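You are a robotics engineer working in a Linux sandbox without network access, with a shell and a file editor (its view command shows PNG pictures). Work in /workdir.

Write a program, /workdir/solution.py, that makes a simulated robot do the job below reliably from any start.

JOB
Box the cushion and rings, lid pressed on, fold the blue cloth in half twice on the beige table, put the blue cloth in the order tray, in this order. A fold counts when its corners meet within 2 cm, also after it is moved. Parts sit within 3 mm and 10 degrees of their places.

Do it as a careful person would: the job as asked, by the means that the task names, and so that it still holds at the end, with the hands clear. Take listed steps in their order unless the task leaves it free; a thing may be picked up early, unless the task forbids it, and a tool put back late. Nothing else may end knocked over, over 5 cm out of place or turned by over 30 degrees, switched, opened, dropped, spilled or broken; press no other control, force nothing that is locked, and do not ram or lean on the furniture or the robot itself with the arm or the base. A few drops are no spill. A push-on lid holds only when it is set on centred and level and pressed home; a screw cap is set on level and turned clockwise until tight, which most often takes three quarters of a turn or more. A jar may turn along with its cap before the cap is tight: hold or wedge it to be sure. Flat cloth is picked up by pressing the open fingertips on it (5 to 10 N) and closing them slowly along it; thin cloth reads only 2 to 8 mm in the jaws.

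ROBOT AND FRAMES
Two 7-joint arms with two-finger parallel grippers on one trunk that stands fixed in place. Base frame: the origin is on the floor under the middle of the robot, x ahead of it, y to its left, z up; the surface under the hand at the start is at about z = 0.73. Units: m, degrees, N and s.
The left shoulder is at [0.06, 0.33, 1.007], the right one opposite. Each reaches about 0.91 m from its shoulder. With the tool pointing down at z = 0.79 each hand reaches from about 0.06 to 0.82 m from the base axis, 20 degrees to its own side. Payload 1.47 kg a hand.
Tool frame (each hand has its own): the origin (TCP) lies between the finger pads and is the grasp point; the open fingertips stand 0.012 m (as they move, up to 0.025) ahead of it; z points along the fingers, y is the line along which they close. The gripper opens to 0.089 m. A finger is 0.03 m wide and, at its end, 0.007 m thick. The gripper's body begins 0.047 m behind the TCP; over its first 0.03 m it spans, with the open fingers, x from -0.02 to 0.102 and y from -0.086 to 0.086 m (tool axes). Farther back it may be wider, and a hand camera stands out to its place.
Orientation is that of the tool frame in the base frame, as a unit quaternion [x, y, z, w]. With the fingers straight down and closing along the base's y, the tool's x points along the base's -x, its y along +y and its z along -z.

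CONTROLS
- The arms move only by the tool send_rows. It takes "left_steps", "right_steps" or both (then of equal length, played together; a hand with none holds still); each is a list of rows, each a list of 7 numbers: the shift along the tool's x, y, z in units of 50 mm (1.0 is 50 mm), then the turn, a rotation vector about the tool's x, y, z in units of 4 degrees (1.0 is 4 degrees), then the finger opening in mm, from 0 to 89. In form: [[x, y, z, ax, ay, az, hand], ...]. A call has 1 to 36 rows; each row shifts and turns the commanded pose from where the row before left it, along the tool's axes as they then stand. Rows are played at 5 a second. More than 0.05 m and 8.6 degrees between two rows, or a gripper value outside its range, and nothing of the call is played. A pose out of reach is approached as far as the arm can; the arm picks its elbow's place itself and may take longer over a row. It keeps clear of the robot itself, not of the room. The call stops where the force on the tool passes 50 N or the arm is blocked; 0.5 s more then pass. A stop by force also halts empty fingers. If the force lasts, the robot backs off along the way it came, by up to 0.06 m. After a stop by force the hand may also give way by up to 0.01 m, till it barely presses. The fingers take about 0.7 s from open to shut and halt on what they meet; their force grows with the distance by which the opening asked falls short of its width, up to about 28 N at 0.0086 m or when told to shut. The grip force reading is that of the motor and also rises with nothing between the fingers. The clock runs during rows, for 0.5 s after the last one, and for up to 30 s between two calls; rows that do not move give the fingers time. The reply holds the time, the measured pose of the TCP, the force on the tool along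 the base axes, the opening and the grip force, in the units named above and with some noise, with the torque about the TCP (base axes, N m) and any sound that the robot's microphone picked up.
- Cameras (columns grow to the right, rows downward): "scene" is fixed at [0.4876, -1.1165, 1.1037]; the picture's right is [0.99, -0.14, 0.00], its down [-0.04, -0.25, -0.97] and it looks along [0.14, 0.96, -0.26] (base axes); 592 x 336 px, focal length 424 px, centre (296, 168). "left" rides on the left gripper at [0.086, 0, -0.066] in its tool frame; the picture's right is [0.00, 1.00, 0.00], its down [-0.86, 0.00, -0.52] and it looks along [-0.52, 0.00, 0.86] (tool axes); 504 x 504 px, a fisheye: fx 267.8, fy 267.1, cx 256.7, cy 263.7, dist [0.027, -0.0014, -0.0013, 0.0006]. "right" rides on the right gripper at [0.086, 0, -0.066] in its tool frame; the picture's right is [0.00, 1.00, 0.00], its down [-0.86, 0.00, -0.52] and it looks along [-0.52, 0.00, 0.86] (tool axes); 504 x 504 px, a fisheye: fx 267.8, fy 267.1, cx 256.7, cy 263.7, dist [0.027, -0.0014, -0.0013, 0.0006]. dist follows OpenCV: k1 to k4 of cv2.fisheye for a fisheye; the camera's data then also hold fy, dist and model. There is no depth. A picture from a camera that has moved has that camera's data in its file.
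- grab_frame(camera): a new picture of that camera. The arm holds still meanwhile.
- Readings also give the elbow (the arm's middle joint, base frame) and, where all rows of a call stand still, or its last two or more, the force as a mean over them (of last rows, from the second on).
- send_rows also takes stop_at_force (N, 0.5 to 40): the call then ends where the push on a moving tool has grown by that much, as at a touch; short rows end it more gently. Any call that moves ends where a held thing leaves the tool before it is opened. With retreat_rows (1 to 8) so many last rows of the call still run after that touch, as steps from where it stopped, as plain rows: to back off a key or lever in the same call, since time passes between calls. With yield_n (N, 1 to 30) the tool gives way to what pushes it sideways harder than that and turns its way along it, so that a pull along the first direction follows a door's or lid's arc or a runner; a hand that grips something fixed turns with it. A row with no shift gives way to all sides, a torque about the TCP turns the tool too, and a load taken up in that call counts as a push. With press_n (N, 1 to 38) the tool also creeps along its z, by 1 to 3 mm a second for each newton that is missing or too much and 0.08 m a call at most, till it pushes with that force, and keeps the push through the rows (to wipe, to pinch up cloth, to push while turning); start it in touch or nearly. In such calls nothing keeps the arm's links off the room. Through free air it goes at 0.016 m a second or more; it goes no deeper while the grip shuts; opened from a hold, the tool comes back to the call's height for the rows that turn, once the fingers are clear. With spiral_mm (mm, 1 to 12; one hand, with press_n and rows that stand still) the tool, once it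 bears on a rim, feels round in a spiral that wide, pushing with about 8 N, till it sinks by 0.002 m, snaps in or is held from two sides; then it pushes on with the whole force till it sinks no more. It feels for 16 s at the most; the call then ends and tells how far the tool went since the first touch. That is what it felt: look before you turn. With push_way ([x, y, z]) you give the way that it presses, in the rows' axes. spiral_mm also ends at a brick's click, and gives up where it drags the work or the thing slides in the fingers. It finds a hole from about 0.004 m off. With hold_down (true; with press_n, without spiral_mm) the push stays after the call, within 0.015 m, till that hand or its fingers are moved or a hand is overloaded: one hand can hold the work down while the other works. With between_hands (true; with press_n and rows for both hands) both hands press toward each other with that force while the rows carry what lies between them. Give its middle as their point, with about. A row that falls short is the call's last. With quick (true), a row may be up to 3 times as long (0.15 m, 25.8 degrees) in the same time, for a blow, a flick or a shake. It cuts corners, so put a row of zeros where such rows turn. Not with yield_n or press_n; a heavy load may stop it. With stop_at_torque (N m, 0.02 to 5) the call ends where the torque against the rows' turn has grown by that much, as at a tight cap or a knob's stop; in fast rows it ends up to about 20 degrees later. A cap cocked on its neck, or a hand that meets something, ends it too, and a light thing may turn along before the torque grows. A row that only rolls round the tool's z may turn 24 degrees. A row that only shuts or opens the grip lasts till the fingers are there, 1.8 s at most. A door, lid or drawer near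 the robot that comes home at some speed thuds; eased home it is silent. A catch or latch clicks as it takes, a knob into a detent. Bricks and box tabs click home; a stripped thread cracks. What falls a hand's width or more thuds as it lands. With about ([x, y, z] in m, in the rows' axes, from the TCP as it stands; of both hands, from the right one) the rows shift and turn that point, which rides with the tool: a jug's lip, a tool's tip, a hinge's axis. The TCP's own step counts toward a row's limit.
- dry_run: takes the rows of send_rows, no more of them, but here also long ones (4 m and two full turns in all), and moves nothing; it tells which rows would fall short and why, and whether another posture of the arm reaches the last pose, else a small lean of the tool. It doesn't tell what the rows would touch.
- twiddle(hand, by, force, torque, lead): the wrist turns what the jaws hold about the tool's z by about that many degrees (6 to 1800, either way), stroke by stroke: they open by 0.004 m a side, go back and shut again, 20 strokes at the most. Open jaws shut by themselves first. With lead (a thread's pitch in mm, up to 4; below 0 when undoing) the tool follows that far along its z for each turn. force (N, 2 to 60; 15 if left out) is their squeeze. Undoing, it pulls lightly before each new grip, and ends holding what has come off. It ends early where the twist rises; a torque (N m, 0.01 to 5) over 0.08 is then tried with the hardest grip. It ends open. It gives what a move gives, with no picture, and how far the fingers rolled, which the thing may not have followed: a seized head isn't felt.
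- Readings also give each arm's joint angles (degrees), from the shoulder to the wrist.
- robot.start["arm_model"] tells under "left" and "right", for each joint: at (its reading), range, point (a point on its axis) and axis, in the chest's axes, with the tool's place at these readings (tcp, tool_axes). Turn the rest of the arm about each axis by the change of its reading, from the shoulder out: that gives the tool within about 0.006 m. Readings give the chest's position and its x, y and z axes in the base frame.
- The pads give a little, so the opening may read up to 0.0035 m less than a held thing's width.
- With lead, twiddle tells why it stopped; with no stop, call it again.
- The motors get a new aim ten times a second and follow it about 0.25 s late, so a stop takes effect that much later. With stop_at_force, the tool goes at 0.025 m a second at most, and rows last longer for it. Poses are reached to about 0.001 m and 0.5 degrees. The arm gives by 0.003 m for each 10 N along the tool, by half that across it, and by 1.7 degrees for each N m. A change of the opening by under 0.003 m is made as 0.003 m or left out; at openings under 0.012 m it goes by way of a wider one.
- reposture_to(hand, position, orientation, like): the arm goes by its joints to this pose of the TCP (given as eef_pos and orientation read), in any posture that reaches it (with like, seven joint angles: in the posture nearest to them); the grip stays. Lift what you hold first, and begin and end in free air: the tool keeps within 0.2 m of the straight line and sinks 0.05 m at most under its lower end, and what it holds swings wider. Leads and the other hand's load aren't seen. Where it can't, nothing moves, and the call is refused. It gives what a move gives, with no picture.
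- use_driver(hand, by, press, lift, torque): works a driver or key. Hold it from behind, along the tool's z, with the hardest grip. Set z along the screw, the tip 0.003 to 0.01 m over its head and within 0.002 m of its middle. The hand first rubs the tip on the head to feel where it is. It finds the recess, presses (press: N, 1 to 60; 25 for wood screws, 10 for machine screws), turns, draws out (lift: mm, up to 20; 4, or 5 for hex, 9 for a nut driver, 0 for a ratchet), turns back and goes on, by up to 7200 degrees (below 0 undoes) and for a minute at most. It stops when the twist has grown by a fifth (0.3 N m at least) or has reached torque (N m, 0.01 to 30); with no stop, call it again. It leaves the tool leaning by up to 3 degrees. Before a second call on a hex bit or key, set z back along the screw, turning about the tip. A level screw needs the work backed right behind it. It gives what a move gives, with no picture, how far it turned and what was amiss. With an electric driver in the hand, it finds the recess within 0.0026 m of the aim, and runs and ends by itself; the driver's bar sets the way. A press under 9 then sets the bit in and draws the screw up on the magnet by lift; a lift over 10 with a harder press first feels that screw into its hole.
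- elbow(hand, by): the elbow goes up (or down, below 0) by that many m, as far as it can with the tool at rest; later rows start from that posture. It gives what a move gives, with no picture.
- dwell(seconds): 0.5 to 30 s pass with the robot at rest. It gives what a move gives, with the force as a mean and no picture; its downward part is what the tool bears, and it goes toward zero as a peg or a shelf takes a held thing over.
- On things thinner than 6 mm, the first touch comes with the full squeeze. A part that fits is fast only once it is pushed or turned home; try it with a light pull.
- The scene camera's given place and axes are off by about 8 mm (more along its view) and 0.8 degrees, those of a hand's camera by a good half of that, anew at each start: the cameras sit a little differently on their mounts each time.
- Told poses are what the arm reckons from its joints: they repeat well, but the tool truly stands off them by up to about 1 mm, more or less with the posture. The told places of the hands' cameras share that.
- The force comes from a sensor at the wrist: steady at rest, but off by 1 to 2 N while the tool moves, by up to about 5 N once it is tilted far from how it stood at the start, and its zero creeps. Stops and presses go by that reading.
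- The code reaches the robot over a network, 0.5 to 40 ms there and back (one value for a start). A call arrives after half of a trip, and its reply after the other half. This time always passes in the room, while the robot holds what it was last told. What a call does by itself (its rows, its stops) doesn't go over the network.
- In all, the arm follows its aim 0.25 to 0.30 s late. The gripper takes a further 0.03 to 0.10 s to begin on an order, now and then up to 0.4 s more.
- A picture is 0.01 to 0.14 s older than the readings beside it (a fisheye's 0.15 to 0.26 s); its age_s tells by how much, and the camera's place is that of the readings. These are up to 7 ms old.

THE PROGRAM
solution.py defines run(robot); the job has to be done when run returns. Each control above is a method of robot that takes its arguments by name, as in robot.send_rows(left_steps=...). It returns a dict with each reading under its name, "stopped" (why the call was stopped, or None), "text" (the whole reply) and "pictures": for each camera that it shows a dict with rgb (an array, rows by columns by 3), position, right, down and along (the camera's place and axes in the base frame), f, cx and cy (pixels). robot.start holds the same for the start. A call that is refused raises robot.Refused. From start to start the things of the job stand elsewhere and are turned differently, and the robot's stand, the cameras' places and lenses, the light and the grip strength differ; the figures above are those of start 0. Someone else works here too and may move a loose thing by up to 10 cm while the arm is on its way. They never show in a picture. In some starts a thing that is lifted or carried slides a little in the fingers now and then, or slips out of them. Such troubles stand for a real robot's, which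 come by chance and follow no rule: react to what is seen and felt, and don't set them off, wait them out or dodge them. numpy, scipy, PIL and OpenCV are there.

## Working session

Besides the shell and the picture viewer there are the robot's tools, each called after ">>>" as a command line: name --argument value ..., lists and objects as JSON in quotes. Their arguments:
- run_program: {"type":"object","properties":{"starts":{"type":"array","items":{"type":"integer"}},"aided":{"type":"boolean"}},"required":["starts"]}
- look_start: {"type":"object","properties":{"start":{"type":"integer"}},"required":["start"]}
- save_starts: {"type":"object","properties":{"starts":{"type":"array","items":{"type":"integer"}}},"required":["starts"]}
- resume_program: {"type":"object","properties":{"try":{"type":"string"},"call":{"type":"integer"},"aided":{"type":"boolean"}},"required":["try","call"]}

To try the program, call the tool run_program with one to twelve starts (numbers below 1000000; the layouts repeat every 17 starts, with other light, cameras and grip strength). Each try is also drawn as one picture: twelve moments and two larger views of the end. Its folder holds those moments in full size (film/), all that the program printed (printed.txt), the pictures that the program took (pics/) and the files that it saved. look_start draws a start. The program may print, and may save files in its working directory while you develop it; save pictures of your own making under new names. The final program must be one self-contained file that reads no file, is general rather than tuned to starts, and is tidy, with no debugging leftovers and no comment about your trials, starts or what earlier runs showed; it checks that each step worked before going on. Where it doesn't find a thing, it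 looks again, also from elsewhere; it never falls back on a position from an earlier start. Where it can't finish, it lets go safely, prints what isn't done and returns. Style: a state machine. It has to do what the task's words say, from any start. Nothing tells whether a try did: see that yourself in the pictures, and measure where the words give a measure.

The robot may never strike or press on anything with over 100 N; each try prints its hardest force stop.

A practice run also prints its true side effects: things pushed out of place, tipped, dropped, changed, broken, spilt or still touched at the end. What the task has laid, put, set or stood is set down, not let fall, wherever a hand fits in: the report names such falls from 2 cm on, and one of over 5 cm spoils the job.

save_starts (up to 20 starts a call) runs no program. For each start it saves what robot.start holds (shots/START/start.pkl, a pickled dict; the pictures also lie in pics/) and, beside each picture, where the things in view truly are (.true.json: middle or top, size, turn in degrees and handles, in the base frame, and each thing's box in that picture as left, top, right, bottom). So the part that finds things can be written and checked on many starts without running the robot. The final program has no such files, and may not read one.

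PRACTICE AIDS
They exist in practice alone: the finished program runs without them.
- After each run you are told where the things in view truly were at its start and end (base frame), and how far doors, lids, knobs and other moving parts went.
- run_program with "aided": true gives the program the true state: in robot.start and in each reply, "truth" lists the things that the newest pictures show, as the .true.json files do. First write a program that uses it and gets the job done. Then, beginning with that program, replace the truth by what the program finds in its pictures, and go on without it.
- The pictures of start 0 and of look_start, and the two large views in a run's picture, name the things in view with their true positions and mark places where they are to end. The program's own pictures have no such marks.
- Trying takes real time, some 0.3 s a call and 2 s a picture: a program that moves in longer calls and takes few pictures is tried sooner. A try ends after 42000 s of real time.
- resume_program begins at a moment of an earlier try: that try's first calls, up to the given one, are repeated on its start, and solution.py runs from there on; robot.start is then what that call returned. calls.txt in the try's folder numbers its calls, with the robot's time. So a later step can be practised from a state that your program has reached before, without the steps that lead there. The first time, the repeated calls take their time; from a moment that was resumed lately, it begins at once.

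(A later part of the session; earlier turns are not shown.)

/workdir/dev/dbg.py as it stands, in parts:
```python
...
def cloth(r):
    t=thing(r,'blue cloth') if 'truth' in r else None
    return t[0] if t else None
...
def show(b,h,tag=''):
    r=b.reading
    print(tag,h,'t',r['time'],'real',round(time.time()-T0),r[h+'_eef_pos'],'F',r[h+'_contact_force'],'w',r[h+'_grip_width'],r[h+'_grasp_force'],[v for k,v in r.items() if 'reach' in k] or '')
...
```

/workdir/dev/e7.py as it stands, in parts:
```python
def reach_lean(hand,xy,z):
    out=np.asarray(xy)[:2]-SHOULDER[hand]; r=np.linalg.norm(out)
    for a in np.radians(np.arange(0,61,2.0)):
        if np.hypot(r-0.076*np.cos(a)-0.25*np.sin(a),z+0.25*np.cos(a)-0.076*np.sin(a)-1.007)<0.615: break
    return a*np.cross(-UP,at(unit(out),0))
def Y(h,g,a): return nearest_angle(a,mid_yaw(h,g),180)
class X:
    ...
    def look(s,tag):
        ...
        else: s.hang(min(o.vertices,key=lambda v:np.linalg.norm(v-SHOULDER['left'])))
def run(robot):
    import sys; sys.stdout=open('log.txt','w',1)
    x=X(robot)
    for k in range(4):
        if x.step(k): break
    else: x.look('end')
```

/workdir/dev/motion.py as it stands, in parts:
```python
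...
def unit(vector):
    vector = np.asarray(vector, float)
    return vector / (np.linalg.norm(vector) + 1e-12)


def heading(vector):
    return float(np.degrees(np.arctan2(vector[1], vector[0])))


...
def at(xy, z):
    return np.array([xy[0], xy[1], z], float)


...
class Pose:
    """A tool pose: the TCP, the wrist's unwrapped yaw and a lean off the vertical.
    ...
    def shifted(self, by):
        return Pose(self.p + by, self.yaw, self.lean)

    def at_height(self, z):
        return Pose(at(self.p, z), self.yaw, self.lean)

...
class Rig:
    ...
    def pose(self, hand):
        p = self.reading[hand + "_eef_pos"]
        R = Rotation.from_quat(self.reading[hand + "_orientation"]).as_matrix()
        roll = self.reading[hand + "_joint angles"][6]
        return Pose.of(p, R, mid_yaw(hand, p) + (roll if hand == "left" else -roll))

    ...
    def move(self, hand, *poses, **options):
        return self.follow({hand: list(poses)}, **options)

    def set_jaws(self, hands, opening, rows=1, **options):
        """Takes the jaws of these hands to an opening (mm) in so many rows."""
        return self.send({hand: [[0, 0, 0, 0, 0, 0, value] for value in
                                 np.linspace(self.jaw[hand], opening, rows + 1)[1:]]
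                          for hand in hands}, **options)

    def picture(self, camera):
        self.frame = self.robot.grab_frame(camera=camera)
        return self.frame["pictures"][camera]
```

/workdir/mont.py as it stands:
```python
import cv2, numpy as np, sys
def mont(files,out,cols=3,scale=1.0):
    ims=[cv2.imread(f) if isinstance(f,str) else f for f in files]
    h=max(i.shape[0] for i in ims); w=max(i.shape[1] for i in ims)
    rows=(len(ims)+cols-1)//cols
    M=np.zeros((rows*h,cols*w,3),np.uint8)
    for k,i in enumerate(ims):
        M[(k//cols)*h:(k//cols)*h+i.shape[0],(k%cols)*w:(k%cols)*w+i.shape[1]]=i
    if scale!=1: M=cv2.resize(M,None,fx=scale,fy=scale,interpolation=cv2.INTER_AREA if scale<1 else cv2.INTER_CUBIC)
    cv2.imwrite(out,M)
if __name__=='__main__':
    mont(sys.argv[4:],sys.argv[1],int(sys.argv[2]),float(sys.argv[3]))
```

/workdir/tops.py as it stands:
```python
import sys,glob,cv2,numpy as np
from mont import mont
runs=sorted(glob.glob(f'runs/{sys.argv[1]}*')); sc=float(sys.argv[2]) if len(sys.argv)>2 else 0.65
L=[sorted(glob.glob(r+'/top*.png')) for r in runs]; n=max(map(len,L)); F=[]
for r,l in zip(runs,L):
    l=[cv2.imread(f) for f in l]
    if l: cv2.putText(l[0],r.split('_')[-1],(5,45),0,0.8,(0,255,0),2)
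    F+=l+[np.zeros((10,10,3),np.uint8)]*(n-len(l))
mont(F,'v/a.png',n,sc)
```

```bash
cd /workdir; python3 tops.py 009 0.6; cat runs/009_start{4,5}/log.txt | cut -c1-220; grep -hE "reach|stopped" runs/009*/log.txt | cut -c1-200
```

```text
zone 0.251 -0.068 0.34428051586942177
step0 t 6.2 6 [[0.505, 0.022, 0.731], [0.441, 0.1, 0.731], [0.36, 0.228, 0.731], [0.521, 0.087, 0.731]] 0.26 0.775 [0.067 0.101 0.151 0.214] cover 0.3
support 0.23 [0.38, 0.77, 0.0, 0.0]
closed left t 21.2 real 52 [0.3845, 0.217, 0.7558] F [-1.0, 0.4, 7.5] w 0.0027 6.4 
hang [[0.681, -0.049, 0.761], [0.712, 0.01, 0.888], [0.687, 0.0, 1.142], [0.67, 0.005, 0.893]]
step1 t 36.0 115 [[0.641, 0.014, 0.731], [0.508, 0.152, 0.731], [0.285, 0.246, 0.746], [0.473, 0.199, 0.731]] 0.39 0.766 [0.25  0.192 0.242 0.194] cover 0.43
support 0.15 [0.37, 0.25, 0.05, 0.12]
closed left t 49.7 real 178 [0.3043, 0.2424, 0.7547] F [-1.5, 1.0, 7.1] w 0.0023 8.3 
closed right t 49.7 real 178 [0.5611, 0.0159, 0.7573] F [-1.0, -0.5, 5.8] w 0.0034 2.6 
hang [[0.606, -0.062, 0.914], [0.599, 0.078, 0.796], [0.607, 0.314, 0.99], [0.661, 0.11, 0.77]] [ 0.65 -0.08 -0.45] [ 0.21  0.11 -0.02] 0.0023 0.0023
step2 t 62.0 241 [[0.33, -0.077, 0.731], [0.456, 0.068, 0.731], [0.288, 0.318, 0.734], [0.53, 0.121, 0.733]] 0.54 0.768 [0.281 0.192 0.301 0.312] cover 0.6
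support 0.41 [1.05, 0.12, 0.17, 0.8]
closed left t 75.5 real 288 [0.2979, 0.2909, 0.7556] F [2.0, -1.3, 5.7] w 0.0034 2.8 
closed right t 75.5 real 288 [0.5004, 0.1203, 0.7562] F [-1.0, 0.5, 5.5] w 0.0011 1.1 
hang [[0.467, 0.209, 0.731], [0.671, 0.218, 0.775], [0.667, 0.295, 1.028], [0.657, 0.274, 0.765]] [ 0.69  0.   -0.26] [ 0.63  0.12 -0.05] 0.0034 0.0008
step3 t 89.9 347 [[0.395, 0.211, 0.731], [0.513, 0.196, 0.748], [0.293, 0.301, 0.734], [0.535, 0.264, 0.76]] 0.29 0.765 [0.152 0.12  0.244 0.246] cover 0.33
support 0.27 [0.92, 0.0, 0.0, 0.18]
closed left t 104.4 real 411 [0.2929, 0.2639, 0.756] F [0.2, -0.4, 2.6] w 0.0072 9.7 
hang [[0.709, -0.003, 0.818], [0.749, -0.053, 0.962], [0.701, 0.001, 1.123], [0.716, -0.022, 0.947]]
end t 119.3 496 [[0.635, 0.077, 0.731], [0.478, 0.07, 0.741], [0.299, 0.277, 0.731], [0.516, 0.096, 0.732]] 0.47 0.765 [0.121 0.157 0.274 0.283] cover 0.51
zone 0.30099999999999993 -0.05299999999999999 0.34358983842953594
step0 t 6.2 6 [[0.537, 0.081, 0.731], [0.478, 0.174, 0.731], [0.423, 0.294, 0.731], [0.552, 0.193, 0.731]] 0.25 0.782 [0.113 0.11  0.132 0.164] cover 0.26
closed left t 21.2 real 67 [0.4338, 0.2707, 0.7574] F [-0.7, 0.1, 5.6] w 0.0032 3.4 
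hang [[0.726, -0.038, 0.776], [0.778, 0.015, 0.897], [0.75, 0.001, 1.126], [0.755, 0.01, 0.9]]
step1 t 36.0 141 [[0.641, -0.002, 0.731], [0.567, 0.139, 0.731], [0.336, 0.264, 0.731], [0.522, 0.176, 0.731]] 0.36 0.758 [0.214 0.159 0.263 0.206] cover 0.38
support 0.16 [0.82, 0.07, 0.0, 0.27]
closed left t 49.3 real 208 [0.352, 0.2433, 0.7565] F [0.8, -0.5, 5.2] w 0.004 3.8 
closed right t 49.3 real 208 [0.612, 0.0847, 0.7572] F [-0.6, -0.3, 6.6] w 0.0043 6.8 
hang [[0.691, -0.054, 0.904], [0.631, 0.046, 0.855], [0.661, 0.316, 0.973], [0.668, 0.068, 0.813]] [ 0.72 -0.19 -0.03] [0.12 0.54 0.16] 0.0029 0.004
step2 t 61.9 283 [[0.42, -0.043, 0.731], [0.393, 0.07, 0.731], [0.35, 0.315, 0.735], [0.509, 0.067, 0.731]] 0.43 0.761 [0.141 0.116 0.249 0.295] cover 0.47
support 0.34 [1.02, 0.08, 0.0, 0.57]
closed left t 76.0 real 367 [0.3475, 0.2855, 0.7561] F [-0.5, 0.7, 6.5] w 0.0036 4.0 
closed right t 76.0 real 367 [0.3276, -0.0056, 0.7599] F [-0.8, 0.0, 6.2] w 0.0079 22.8 
hang [[0.681, -0.013, 0.869], [0.648, 0.131, 0.771], [0.653, 0.303, 0.98], [0.698, 0.068, 0.818]] [ 0.45 -0.38 -0.07] [0.43 0.31 0.17] 0.0036 0.0025
step3 t 89.3 450 [[0.45, -0.033, 0.736], [0.484, 0.115, 0.731], [0.343, 0.305, 0.733], [0.525, 0.074, 0.737]] 0.46 0.759 [0.131 0.152 0.237 0.294] cover 0.49
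support 0.31 [0.7, 0.75, 0.0, 0.0]
closed left t 103.4 real 517 [0.3419, 0.2735, 0.7561] F [0.4, 0.6, 5.9] w 0.0029 28.2 
closed right t 103.4 real 517 [0.4473, 0.0025, 0.7578] F [0.1, -0.3, 6.0] w 0.0043 4.1 
hang [[0.676, -0.037, 0.975], [0.653, 0.055, 0.846], [0.663, 0.309, 0.978], [0.68, 0.024, 0.891]] [ 0.45 -0.65  0.06] [0.47 0.9  0.19] 0.0029 0.004
end t 116.5 583 [[0.361, -0.049, 0.731], [0.409, 0.075, 0.731], [0.353, 0.301, 0.732], [0.43, 0.028, 0.737]] 0.33 0.759 [0.104 0.133 0.233 0.284] cover 0.38
stopped in row 4 (right hand): the held thing left the tool; the commanded pose is now the measured one
```

View /workdir/v/a.png

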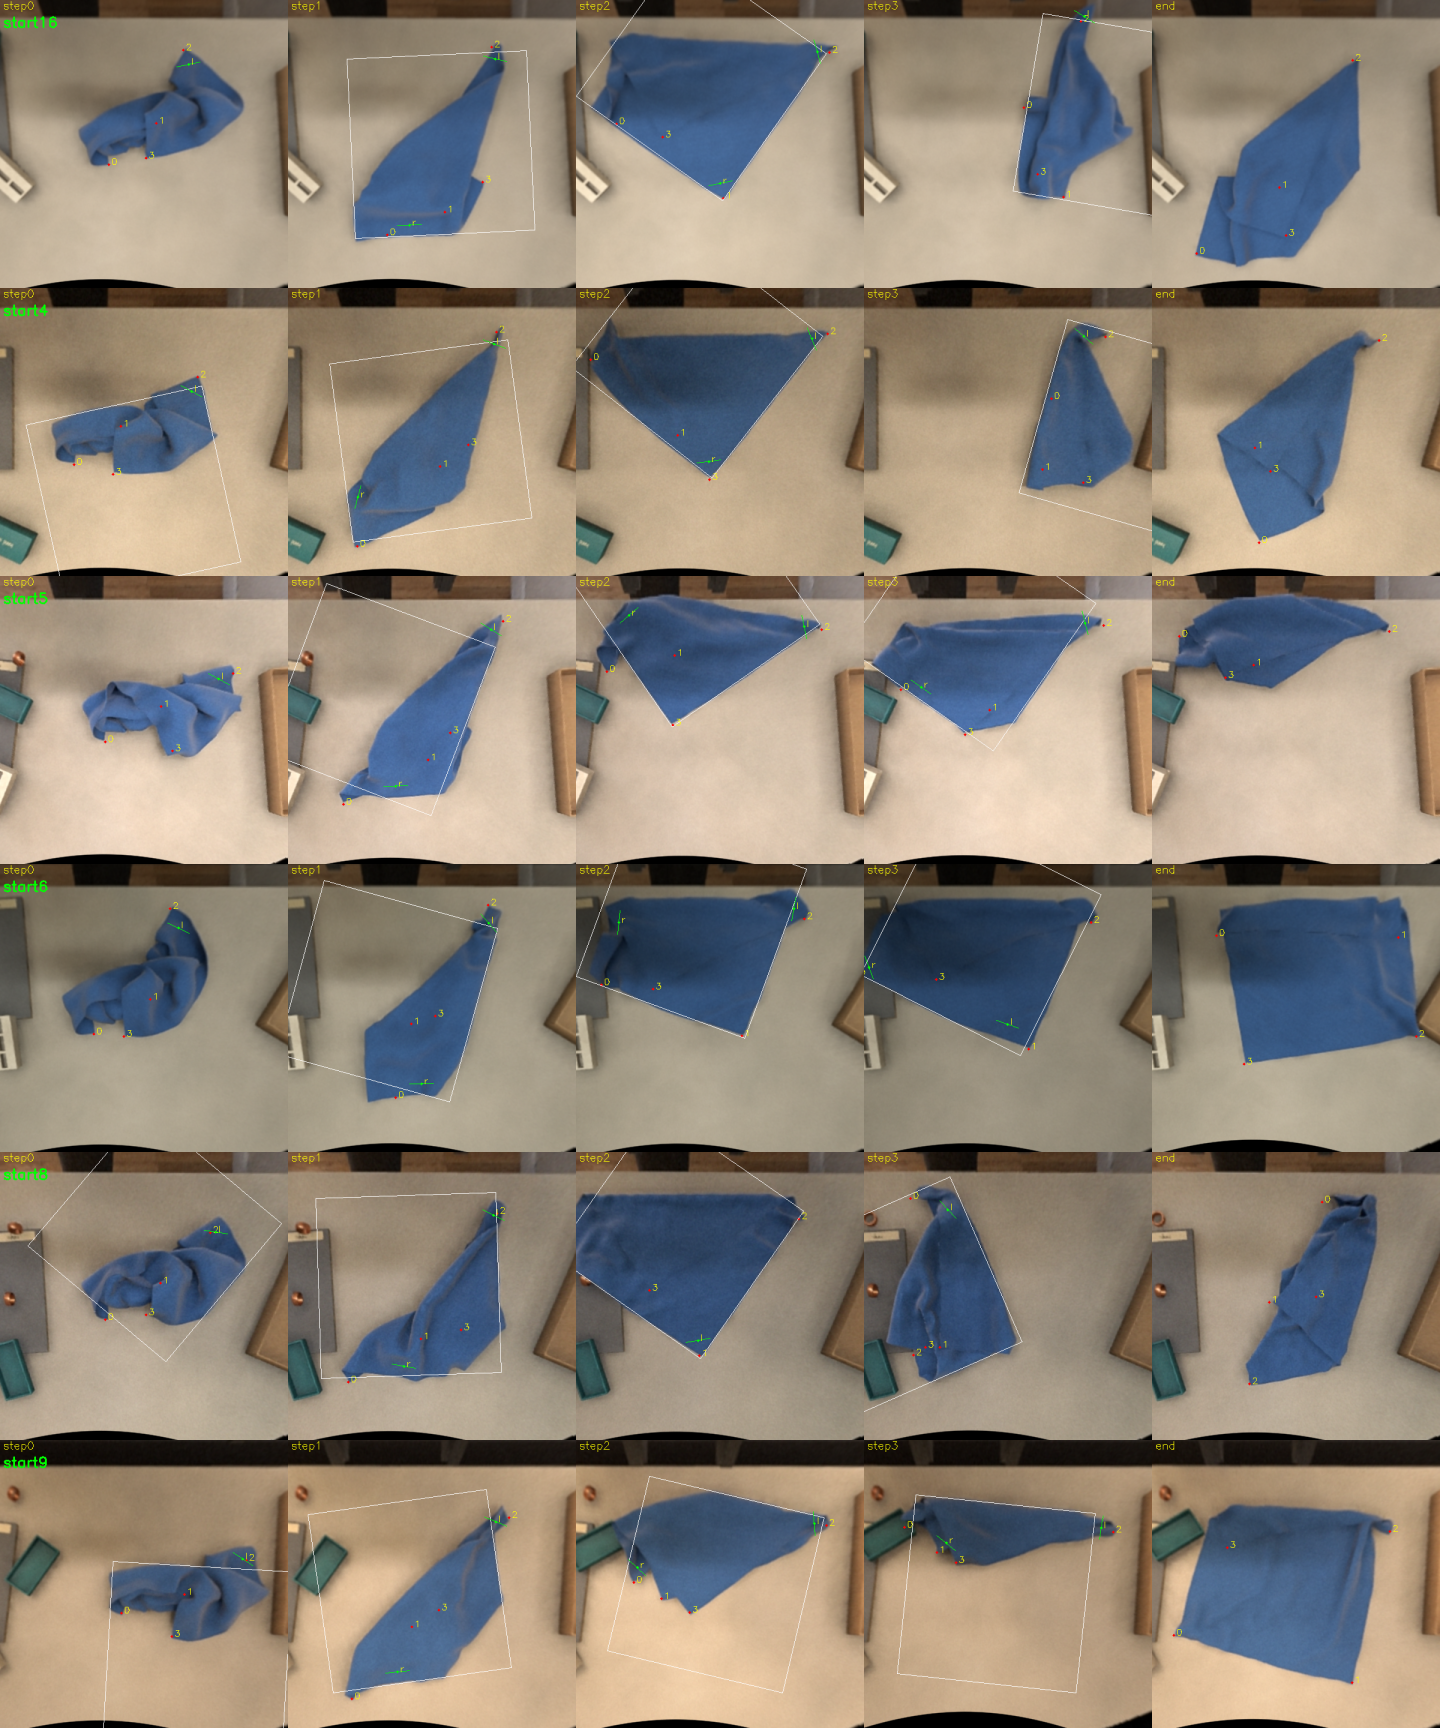

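```bash
cd /workdir
tr '\n' ';' < runs/009_start4/calls.txt; grep -h -A1 "closed" runs/009_start{16,8,6,9}/log.txt | grep -v "^--" | sed 's/\[\[.*\]\]//' | cut -c1-130
python3 - <<'E'
s=open('dev/e7.py').read()
open('dev/e7lib.py','w').write(s[:s.index('def run(robot)')])
E
cat > dev/e8.py <<'E'
def run(robot):
    x=X(robot); b=x.b
    for k,(inset,op,f,n,ang) in enumerate([(0.028,40,7,8,0),(0.028,40,7,3,0),(0.028,30,7,6,0),(0.022,24,7,5,0),(0.025,30,7,6,90),(0.028,40,4,8,0)]):
        if k==0: x.look('s'); c=x.c
        else: c=cloth(robot.grab_frame(camera='scene'))
        C=np.array(c['own_corners'])[:,:2]
        d=unit(unit(C[2]-C[3])+unit(C[0]-C[3])); g=C[3]+inset*d
        y=Y('right',g,heading(d)+ang)
        b.move('right',b.pose('right').at_height(0.80),Pose(at(g,0.80),y),jaw=op)
        b.move('right',Pose(at(g,0.759),y),step=0.012,stop_at_force=6)
        b.set_jaws(['right'],op,3,press_n=f); show(b,'right','press'); t=b.reading['time']
        b.set_jaws(['right'],0,n,press_n=f); show(b,'right',f'closed {inset,op,f,n,ang}')
        p=b.pose('right')
        b.move('right',p.shifted([*(0.0*d),0.04]),step=0.01,rest=2); show(b,'right','lift')
        cv2.imwrite(f'p{k}.png',b.picture('right')['rgb'][150:450,107:407,::-1]); print((np.array(cloth(b.frame)['own_corners'][3])-b.pose('right').p).round(3))
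        b.move('right',p.shifted([*(-0.006*d),0.003]),step=0.01); b.set_jaws(['right'],op,2); b.move('right',b.pose('right').at_height(0.8))
E
cat dev/motion.py dev/camera.py dev/clothvis.py dev/dbg.py dev/e7lib.py dev/e8.py > solution.py
```

```text
1 6.2 s send_rows;2 6.2 s grab_frame;3 11.4 s send_rows;4 13.5 s send_rows;5 14.4 s send_rows;6 21.2 s send_rows;7 25.5 s send_rows;8 25.5 s grab_frame;9 30.8 s send_rows;10 32.1 s send_rows;11 36.0 s send_rows;12 36.0 s grab_frame;13 40.1 s send_rows;14 42.2 s send_rows;15 43.1 s send_rows;16 49.7 s send_rows;17 53.4 s send_rows;18 53.4 s grab_frame;19 56.9 s send_rows;20 58.1 s send_rows;21 62.0 s send_rows;22 62.0 s grab_frame;23 65.7 s send_rows;24 67.9 s send_rows;25 68.8 s send_rows;26 75.5 s send_rows;27 79.7 s send_rows;28 79.7 s grab_frame;29 83.6 s send_rows;30 84.8 s send_rows;31 89.9 s send_rows;32 89.9 s grab_frame;33 94.8 s send_rows;34 97.0 s send_rows;35 97.9 s send_rows;36 104.4 s send_rows;37 109.1 s send_rows;38 109.1 s grab_frame;39 114.5 s send_rows;40 115.4 s send_rows;41 119.3 s send_rows;42 119.3 s grab_frame;closed left t 16.9 real 30 [0.3197, 0.2382, 0.7559] F [-0.1, -0.4, 4.8] w 0.0024 28.3 
hang 
closed left t 45.2 real 150 [0.3108, 0.2707, 0.7555] F [0.7, -0.7, 4.9] w 0.0032 3.9 
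closed right t 45.2 real 150 [0.5875, 0.1287, 0.7567] F [-1.0, -0.3, 6.0] w 0.0024 28.3 
hang  [ 0.62 -0.12 -0.04] [ 0.42  0.28 -0.26] 0.0032 0.0024
closed left t 73.2 real 278 [0.2978, 0.3268, 0.7544] F [-0.4, -0.3, 4.2] w 0.0019 27.5 
closed right t 73.2 real 278 [0.5177, 0.1657, 0.7569] F [-0.5, 0.1, 6.3] w 0.0029 4.0 
lift .3, 64.8, 33.0, 70.9, 20.5]
closed left t 98.7 real 352 [0.2392, 0.293, 0.7544] F [-2.7, 1.5, 9.3] w 0.0013 27.7 
hang 
closed left t 21.0 real 50 [0.3957, 0.2522, 0.7571] F [-1.0, 0.2, 6.8] w 0.0032 3.0 
hang 
closed left t 49.0 real 174 [0.3674, 0.234, 0.7592] F [-1.0, 0.0, 6.2] w 0.0023 27.5 
closed right t 49.0 real 174 [0.6195, 0.0884, 0.7581] F [-0.5, 0.4, 5.9] w 0.008 12.6 
hang  [ 0.57 -0.23 -0.07] [ 0.37  0.25 -0.1 ] 0.0023 0.008
closed left t 72.7 real 282 [0.5763, 0.0965, 0.756] F [-1.0, 0.5, 5.5] w 0.0 22.3 
closed right t 72.7 real 282 [0.4262, -0.128, 0.7655] F [-1.8, -0.3, 7.4] w 0.0023 27.6 
hang  [ 0.5   0.04 -0.16] [0.28 0.03 0.06] 0.0 0.0023
closed left t 102.3 real 420 [0.3579, 0.0308, 0.7584] F [0.0, -0.6, 5.5] w 0.0071 9.3 
hang 
closed left t 17.0 real 32 [0.3198, 0.1295, 0.7563] F [-1.2, 0.6, 7.9] w 0.0024 27.9 
hang 
closed left t 45.1 real 174 [0.3126, 0.1653, 0.7565] F [0.1, 0.7, 6.8] w 0.0043 4.3 
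closed right t 45.1 real 174 [0.5782, 0.0563, 0.7576] F [-0.4, 0.8, 5.5] w 0.002 27.8 
hang  [ 0.59 -0.32 -0.01] [ 0.64  0.78 -0.12] 0.0024 0.002
closed left t 74.4 real 347 [0.2874, 0.1945, 0.7571] F [-0.4, 0.5, 9.1] w 0.0041 27.7 
closed right t 74.4 real 347 [0.3095, -0.0948, 0.7585] F [-0.1, 0.3, 6.1] w 0.0071 14.8 
hang  [ 0.72 -0.34  0.19] [ 0.74  0.21 -0.06] 0.0041 0.0036
closed left t 106.4 real 529 [0.479, 0.07, 0.7563] F [-0.3, -1.4, 6.8] w 0.0041 3.8 
closed right t 106.4 real 529 [0.3851, -0.1586, 0.7651] F [1.2, 0.9, 6.4] w 0.002 27.9 
hang  [ 0.4  -3.86  0.14] [0.42 3.27 0.04] 0.002 0.002
closed left t 21.5 real 63 [0.3608, 0.2246, 0.7566] F [-0.5, -0.8, 5.5] w 0.0032 4.0 
hang 
closed left t 49.5 real 200 [0.2985, 0.1651, 0.7556] F [-0.4, 1.5, 7.7] w 0.0035 7.5 
closed right t 49.5 real 200 [0.548, 0.0041, 0.7576] F [-0.2, 0.7, 5.7] w 0.0064 11.4 
hang  [ 0.36 -0.29 -0.15] [ 0.31  0.22 -0.34] 0.0029 0.0038
closed left t 77.2 real 379 [0.3015, 0.2162, 0.7558] F [-0.6, -0.4, 6.4] w 0.0038 6.0 
closed right t 77.2 real 379 [0.3753, -0.0769, 0.7559] F [-0.9, 0.4, 6.9] w 0.0045 5.5 
hang  [ 0.45 -0.63 -0.1 ] [ 0.39  0.39 -0.27] 0.0038 0.0045
closed left t 109.8 real 574 [0.3077, 0.2148, 0.7545] F [-1.5, 0.4, 5.1] w 0.0038 7.1 
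closed right t 109.8 real 574 [0.3344, -0.0423, 0.7579] F [-0.4, -0.4, 7.3] w 0.0019 27.7 
hang  [ 0.46 -0.24 -0.13] [ 0.44  0.32 -0.23] 0.0038 0.0019
```

>>> resume_program --try "runs/009_start4" --call 21 --aided true

```text
start 4: the program ran to its end; ended at 176 s after 61 calls; force stops 0; side effects: none; picture: runs/010_start4/film.png
truly, at the start (base frame, m): ring box middle [0.303, -0.178, 0.744], turned -107.0 degrees; ring cushion middle [0.372, -0.375, 0.742], turned -14.0 degrees; copper ring middle [0.448, -0.226, 0.75], turned 115.0 degrees; copper ring middle [0.416, -0.264, 0.75], turned -111.0 degrees; copper ring middle [0.483, -0.142, 0.75], turned 137.0 degrees; ring box lid middle [0.623, -0.088, 0.745], turned -115.0 degrees; blue cloth middle [0.454, 0.107, 0.745], its own corners [[0.505, 0.022, 0.731], [0.441, 0.1, 0.731], [0.36, 0.228, 0.731], [0.521, 0.087, 0.731]], 26% lying open; beige table top [0.646, 0.152, 0.73], turned 90.0 degrees; order tray top [0.432, 0.491, 0.734], turned -107.0 degrees; grey work board middle [0.416, -0.198, 0.737], turned -90.0 degrees; order tray middle [0.432, 0.491, 0.744], turned -107.0 degrees
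truly, at the end (base frame, m): ring box middle [0.303, -0.178, 0.744], turned -107.0 degrees; ring cushion middle [0.372, -0.375, 0.742], turned -14.0 degrees; copper ring middle [0.448, -0.226, 0.75], turned 115.0 degrees; copper ring middle [0.416, -0.264, 0.75], turned -111.0 degrees; copper ring middle [0.483, -0.142, 0.75], turned 137.0 degrees; ring box lid middle [0.623, -0.088, 0.745], turned -115.0 degrees; blue cloth middle [0.424, 0.108, 0.734], its own corners [[0.389, -0.077, 0.737], [0.466, 0.066, 0.731], [0.378, 0.332, 0.737], [0.612, 0.129, 0.731]], 65% lying open; beige table top [0.646, 0.152, 0.73], turned 90.0 degrees; order tray top [0.432, 0.491, 0.734], turned -107.0 degrees; order tray middle [0.432, 0.491, 0.744], turned -107.0 degrees; grey work board middle [0.416, -0.198, 0.737], turned -90.0 degrees; black work board middle [0.686, -0.143, 0.516], turned -90.0 degrees
zone 0.251 -0.068 0.34428051586942177
s t 63.3 154 [[0.33, -0.077, 0.731], [0.456, 0.068, 0.731], [0.288, 0.318, 0.734], [0.53, 0.121, 0.733]] 0.54 0.768 [0.281 0.192 0.301 0.312] cover 0.6
press right t 68.7 real 161 [0.5037, 0.121, 0.756] F [-1.0, -0.9, 5.8] w 0.0399 1.1 
closed (0.028, 40, 7, 8, 0) right t 72.4 real 174 [0.5042, 0.121, 0.7565] F [0.6, -0.3, 6.4] w 0.0023 27.4 
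lift right t 74.3 real 181 [0.5028, 0.1209, 0.7913] F [-0.2, 0.0, -0.2] w 0.0023 27.6 
[ 0.026 -0.001 -0.01 ]
press right t 83.5 real 200 [0.5209, 0.1237, 0.7557] F [-1.1, -0.8, 6.7] w 0.0403 1.0 
closed (0.028, 40, 7, 3, 0) right t 90.1 real 225 [0.5218, 0.1236, 0.7563] F [-0.7, -1.2, 7.1] w 0.0027 5.2 
lift right t 92.0 real 233 [0.5198, 0.1228, 0.7919] F [-0.3, 0.0, 0.1] w 0.0027 4.9 
[ 0.024  0.    -0.012]
press right t 101.4 real 250 [0.5333, 0.1303, 0.7566] F [-1.2, -0.5, 6.7] w 0.03 0.1 
closed (0.028, 30, 7, 6, 0) right t 108.1 real 274 [0.5338, 0.131, 0.7563] F [-0.1, -0.3, 7.6] w 0.0023 4.8 
lift right t 110.0 real 282 [0.5327, 0.1294, 0.791] F [-0.3, 0.0, 0.3] w 0.0023 4.8 
[ 0.026  0.005 -0.016]
press right t 117.9 real 300 [0.5541, 0.1296, 0.7568] F [-0.9, -0.5, 6.9] w 0.0243 0.3 
closed (0.022, 24, 7, 5, 0) right t 124.4 real 323 [0.5545, 0.1296, 0.7563] F [-0.2, -0.3, 7.8] w 0.0023 4.4 
lift right t 126.3 real 330 [0.5533, 0.1287, 0.7907] F [-0.2, 0.2, 0.2] w 0.0019 3.2 
[ 0.022  0.001 -0.018]
press right t 137.8 real 348 [0.5659, 0.129, 0.7562] F [-1.1, -0.5, 6.8] w 0.03 0.6 
closed (0.025, 30, 7, 6, 90) right t 144.5 real 372 [0.5664, 0.1295, 0.7561] F [0.2, 0.3, 6.1] w 0.0027 5.3 
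lift right t 146.4 real 379 [0.5647, 0.128, 0.7911] F [-0.2, 0.2, 0.3] w 0.0027 4.7 
[ 0.005  0.001 -0.036]
press right t 157.8 real 396 [0.5693, 0.1257, 0.7562] F [-0.1, 0.0, 2.9] w 0.0399 0.6 
closed (0.028, 40, 4, 8, 0) right t 170.1 real 432 [0.5695, 0.1261, 0.7566] F [-0.9, -0.1, 4.0] w 0.0015 4.7 
lift right t 172.1 real 438 [0.5692, 0.1254, 0.7945] F [-0.1, 0.0, 0.3] w 0.0015 5.0 
[ 0.026  0.013 -0.046]
```

```bash
cd /workdir; ls -d runs/010*; python3 mont.py v/a.png 6 1 runs/010*/p?.png
```

```text
runs/010_start4
```

View /workdir/v/a.png

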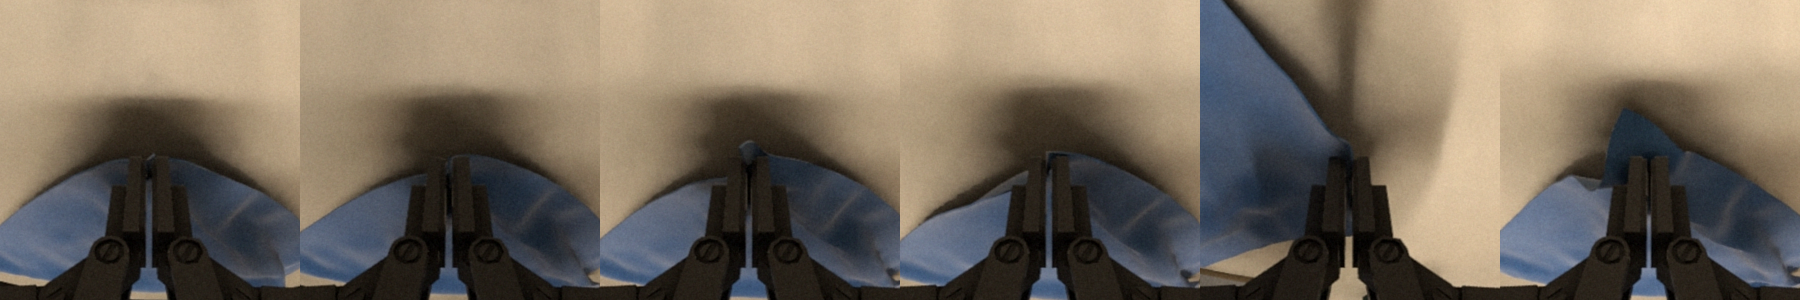

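```bash
cd /workdir && ls && wc -l dev/*.py && cat dev/motion.py
```

```text
dev
mont.py
pics
runs
shots
solution.py
start0
tops.py
v
  114 dev/base0.py
   74 dev/camera.py
  101 dev/clothvis.py
   37 dev/dbg.py
   24 dev/e1.py
   20 dev/e2.py
   30 dev/e3.py
   23 dev/e4.py
   21 dev/e5.py
   43 dev/e6.py
  106 dev/e7.py
  100 dev/e7lib.py
   16 dev/e8.py
  183 dev/motion.py
   23 dev/t_col.py
  915 total
import cv2
import numpy as np
from scipy import ndimage
from scipy.optimize import least_squares
from scipy.spatial.transform import Rotation

# --------------------------------------------------------------------------
# Geometry
# --------------------------------------------------------------------------

UP = np.array([0.0, 0.0, 1.0])
SHOULDER = {"left": np.array([0.06, 0.33]), "right": np.array([0.06, -0.33])}


def rotation(vector):
    return Rotation.from_rotvec(vector).as_matrix()


def rotvec(matrix):
    return Rotation.from_matrix(matrix).as_rotvec()


def turn_z(degrees):
    return rotation(np.radians(degrees) * UP)


def unit(vector):
    vector = np.asarray(vector, float)
    return vector / (np.linalg.norm(vector) + 1e-12)


def heading(vector):
    return float(np.degrees(np.arctan2(vector[1], vector[0])))


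def direction(degrees):
    return np.array([np.cos(np.radians(degrees)), np.sin(np.radians(degrees))])


def nearest_angle(angle, to, period=360.0):
    return angle + period * np.round((to - angle) / period)


def at(xy, z):
    return np.array([xy[0], xy[1], z], float)


def tip_reach(opening):
    """How far the fingertips stand ahead of the TCP at this opening (m)."""
    return float(np.interp(opening, [0.0, 0.02, 0.04, 0.055, 0.07, 0.089],
                           [0.0250, 0.0250, 0.0238, 0.0217, 0.0184, 0.012]))


class Pose:
    """A tool pose: the TCP, the wrist's unwrapped yaw and a lean off the vertical.

    At yaw 180 the camera is on the side away from the robot and the wrist is
    in the middle of its range. The lean is a rotation vector in the base frame.
    """

    FLIP = np.diag([-1.0, 1.0, -1.0])

    def __init__(self, p, yaw, lean=(0.0, 0.0, 0.0)):
        self.p = np.array(p, float)
        self.yaw = float(yaw)
        self.lean = np.array(lean, float)

    @property
    def R(self):
        return rotation(self.lean) @ turn_z(self.yaw) @ self.FLIP

    @classmethod
    def of(cls, p, R, yaw_near):
        axis = np.cross(-UP, R[:, 2])
        lean = unit(axis) * np.arctan2(np.linalg.norm(axis), -R[2, 2])
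        level = rotation(-lean) @ R @ cls.FLIP
        return cls(p, nearest_angle(heading(level[:, 0]), yaw_near), lean)

    def shifted(self, by):
        return Pose(self.p + by, self.yaw, self.lean)

    def at_height(self, z):
        return Pose(at(self.p, z), self.yaw, self.lean)

    def toward(self, other, share):
        return Pose(self.p + share * (other.p - self.p),
                    self.yaw + share * (other.yaw - self.yaw),
                    self.lean + share * (other.lean - self.lean))


def mid_yaw(hand, xy):
    """The yaw at which this hand's wrist is in the middle of its range."""
    return 180.0 + heading(np.asarray(xy)[:2] - SHOULDER[hand])


# --------------------------------------------------------------------------
# Motion
# --------------------------------------------------------------------------

class Rig:
    """The two arms, driven by poses in the base frame."""

    def __init__(self, robot):
        self.robot = robot
        self.reading = robot.start
        self.short = False
        self.jaw = {hand: 0.0 if self.reading[hand + "_grasp_force"] > 3
                    else min(89.0, 1000 * self.width(hand)) for hand in SHOULDER}

    def pose(self, hand):
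        p = self.reading[hand + "_eef_pos"]
        R = Rotation.from_quat(self.reading[hand + "_orientation"]).as_matrix()
        roll = self.reading[hand + "_joint angles"][6]
        return Pose.of(p, R, mid_yaw(hand, p) + (roll if hand == "left" else -roll))

    def width(self, hand):
        return self.reading[hand + "_grip_width"]

    def force(self, hand):
        return np.array(self.reading.get(hand + "_mean force", self.reading[hand + "_contact_force"]))

    @property
    def stopped(self):
        return bool(self.reading["stopped"])

    def send(self, rows, **options):
        steps = {hand + "_steps": [[float(v) for v in row] for row in rows[hand]] for hand in rows}
        self.reading = self.robot.send_rows(**steps, **options)
        self.short = any("out of reach" in key for key in self.reading)
        for hand in rows:
            self.jaw[hand] = rows[hand][-1][6]
        return not (self.stopped or self.short)

    def sample(self, paths, step, turn):
        """Cuts the hands' paths into poses that lie a row apart."""
        now = {hand: self.pose(hand) for hand in paths}
        poses = {hand: [] for hand in paths}
        for goals in zip(*paths.values()):
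            goals = dict(zip(paths, goals))
            count = 1
            for hand, goal in goals.items():
                angle = np.hypot(goal.yaw - now[hand].yaw,
                                 np.degrees(np.linalg.norm(goal.lean - now[hand].lean)))
                count = max(count, np.linalg.norm(goal.p - now[hand].p) / step, angle / turn)
            count = int(np.ceil(count))
            for hand, goal in goals.items():
                poses[hand] += [now[hand].toward(goal, (i + 1) / count) for i in range(count)]
            now = goals
        return poses

    def rows(self, hand, poses, jaw=None):
        jaw = self.jaw[hand] if jaw is None else jaw
        rows, last = [], self.pose(hand)
        for pose in poses:
            R = last.R
            rows.append([*(R.T @ (pose.p - last.p) / 0.05),
                         *(np.degrees(rotvec(R.T @ pose.R)) / 4), jaw])
            last = pose
        return rows

    def follow(self, paths, jaw=None, step=0.045, turn=8.0, rest=0, **options):
        """Plays a list of poses for each hand; False if it was stopped or fell short."""
        poses = self.sample(paths, step, turn)
        for hand in poses:
            poses[hand] += poses[hand][-1:] * rest
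        for first in range(0, len(next(iter(poses.values()))), 36):
            rows = {hand: self.rows(hand, poses[hand][first:first + 36], jaw) for hand in poses}
            if not self.send(rows, **options):
                return False
        return True

    def move(self, hand, *poses, **options):
        return self.follow({hand: list(poses)}, **options)

    def set_jaws(self, hands, opening, rows=1, **options):
        """Takes the jaws of these hands to an opening (mm) in so many rows."""
        return self.send({hand: [[0, 0, 0, 0, 0, 0, value] for value in
                                 np.linspace(self.jaw[hand], opening, rows + 1)[1:]]
                          for hand in hands}, **options)

    def picture(self, camera):
        self.frame = self.robot.grab_frame(camera=camera)
        return self.frame["pictures"][camera]
```

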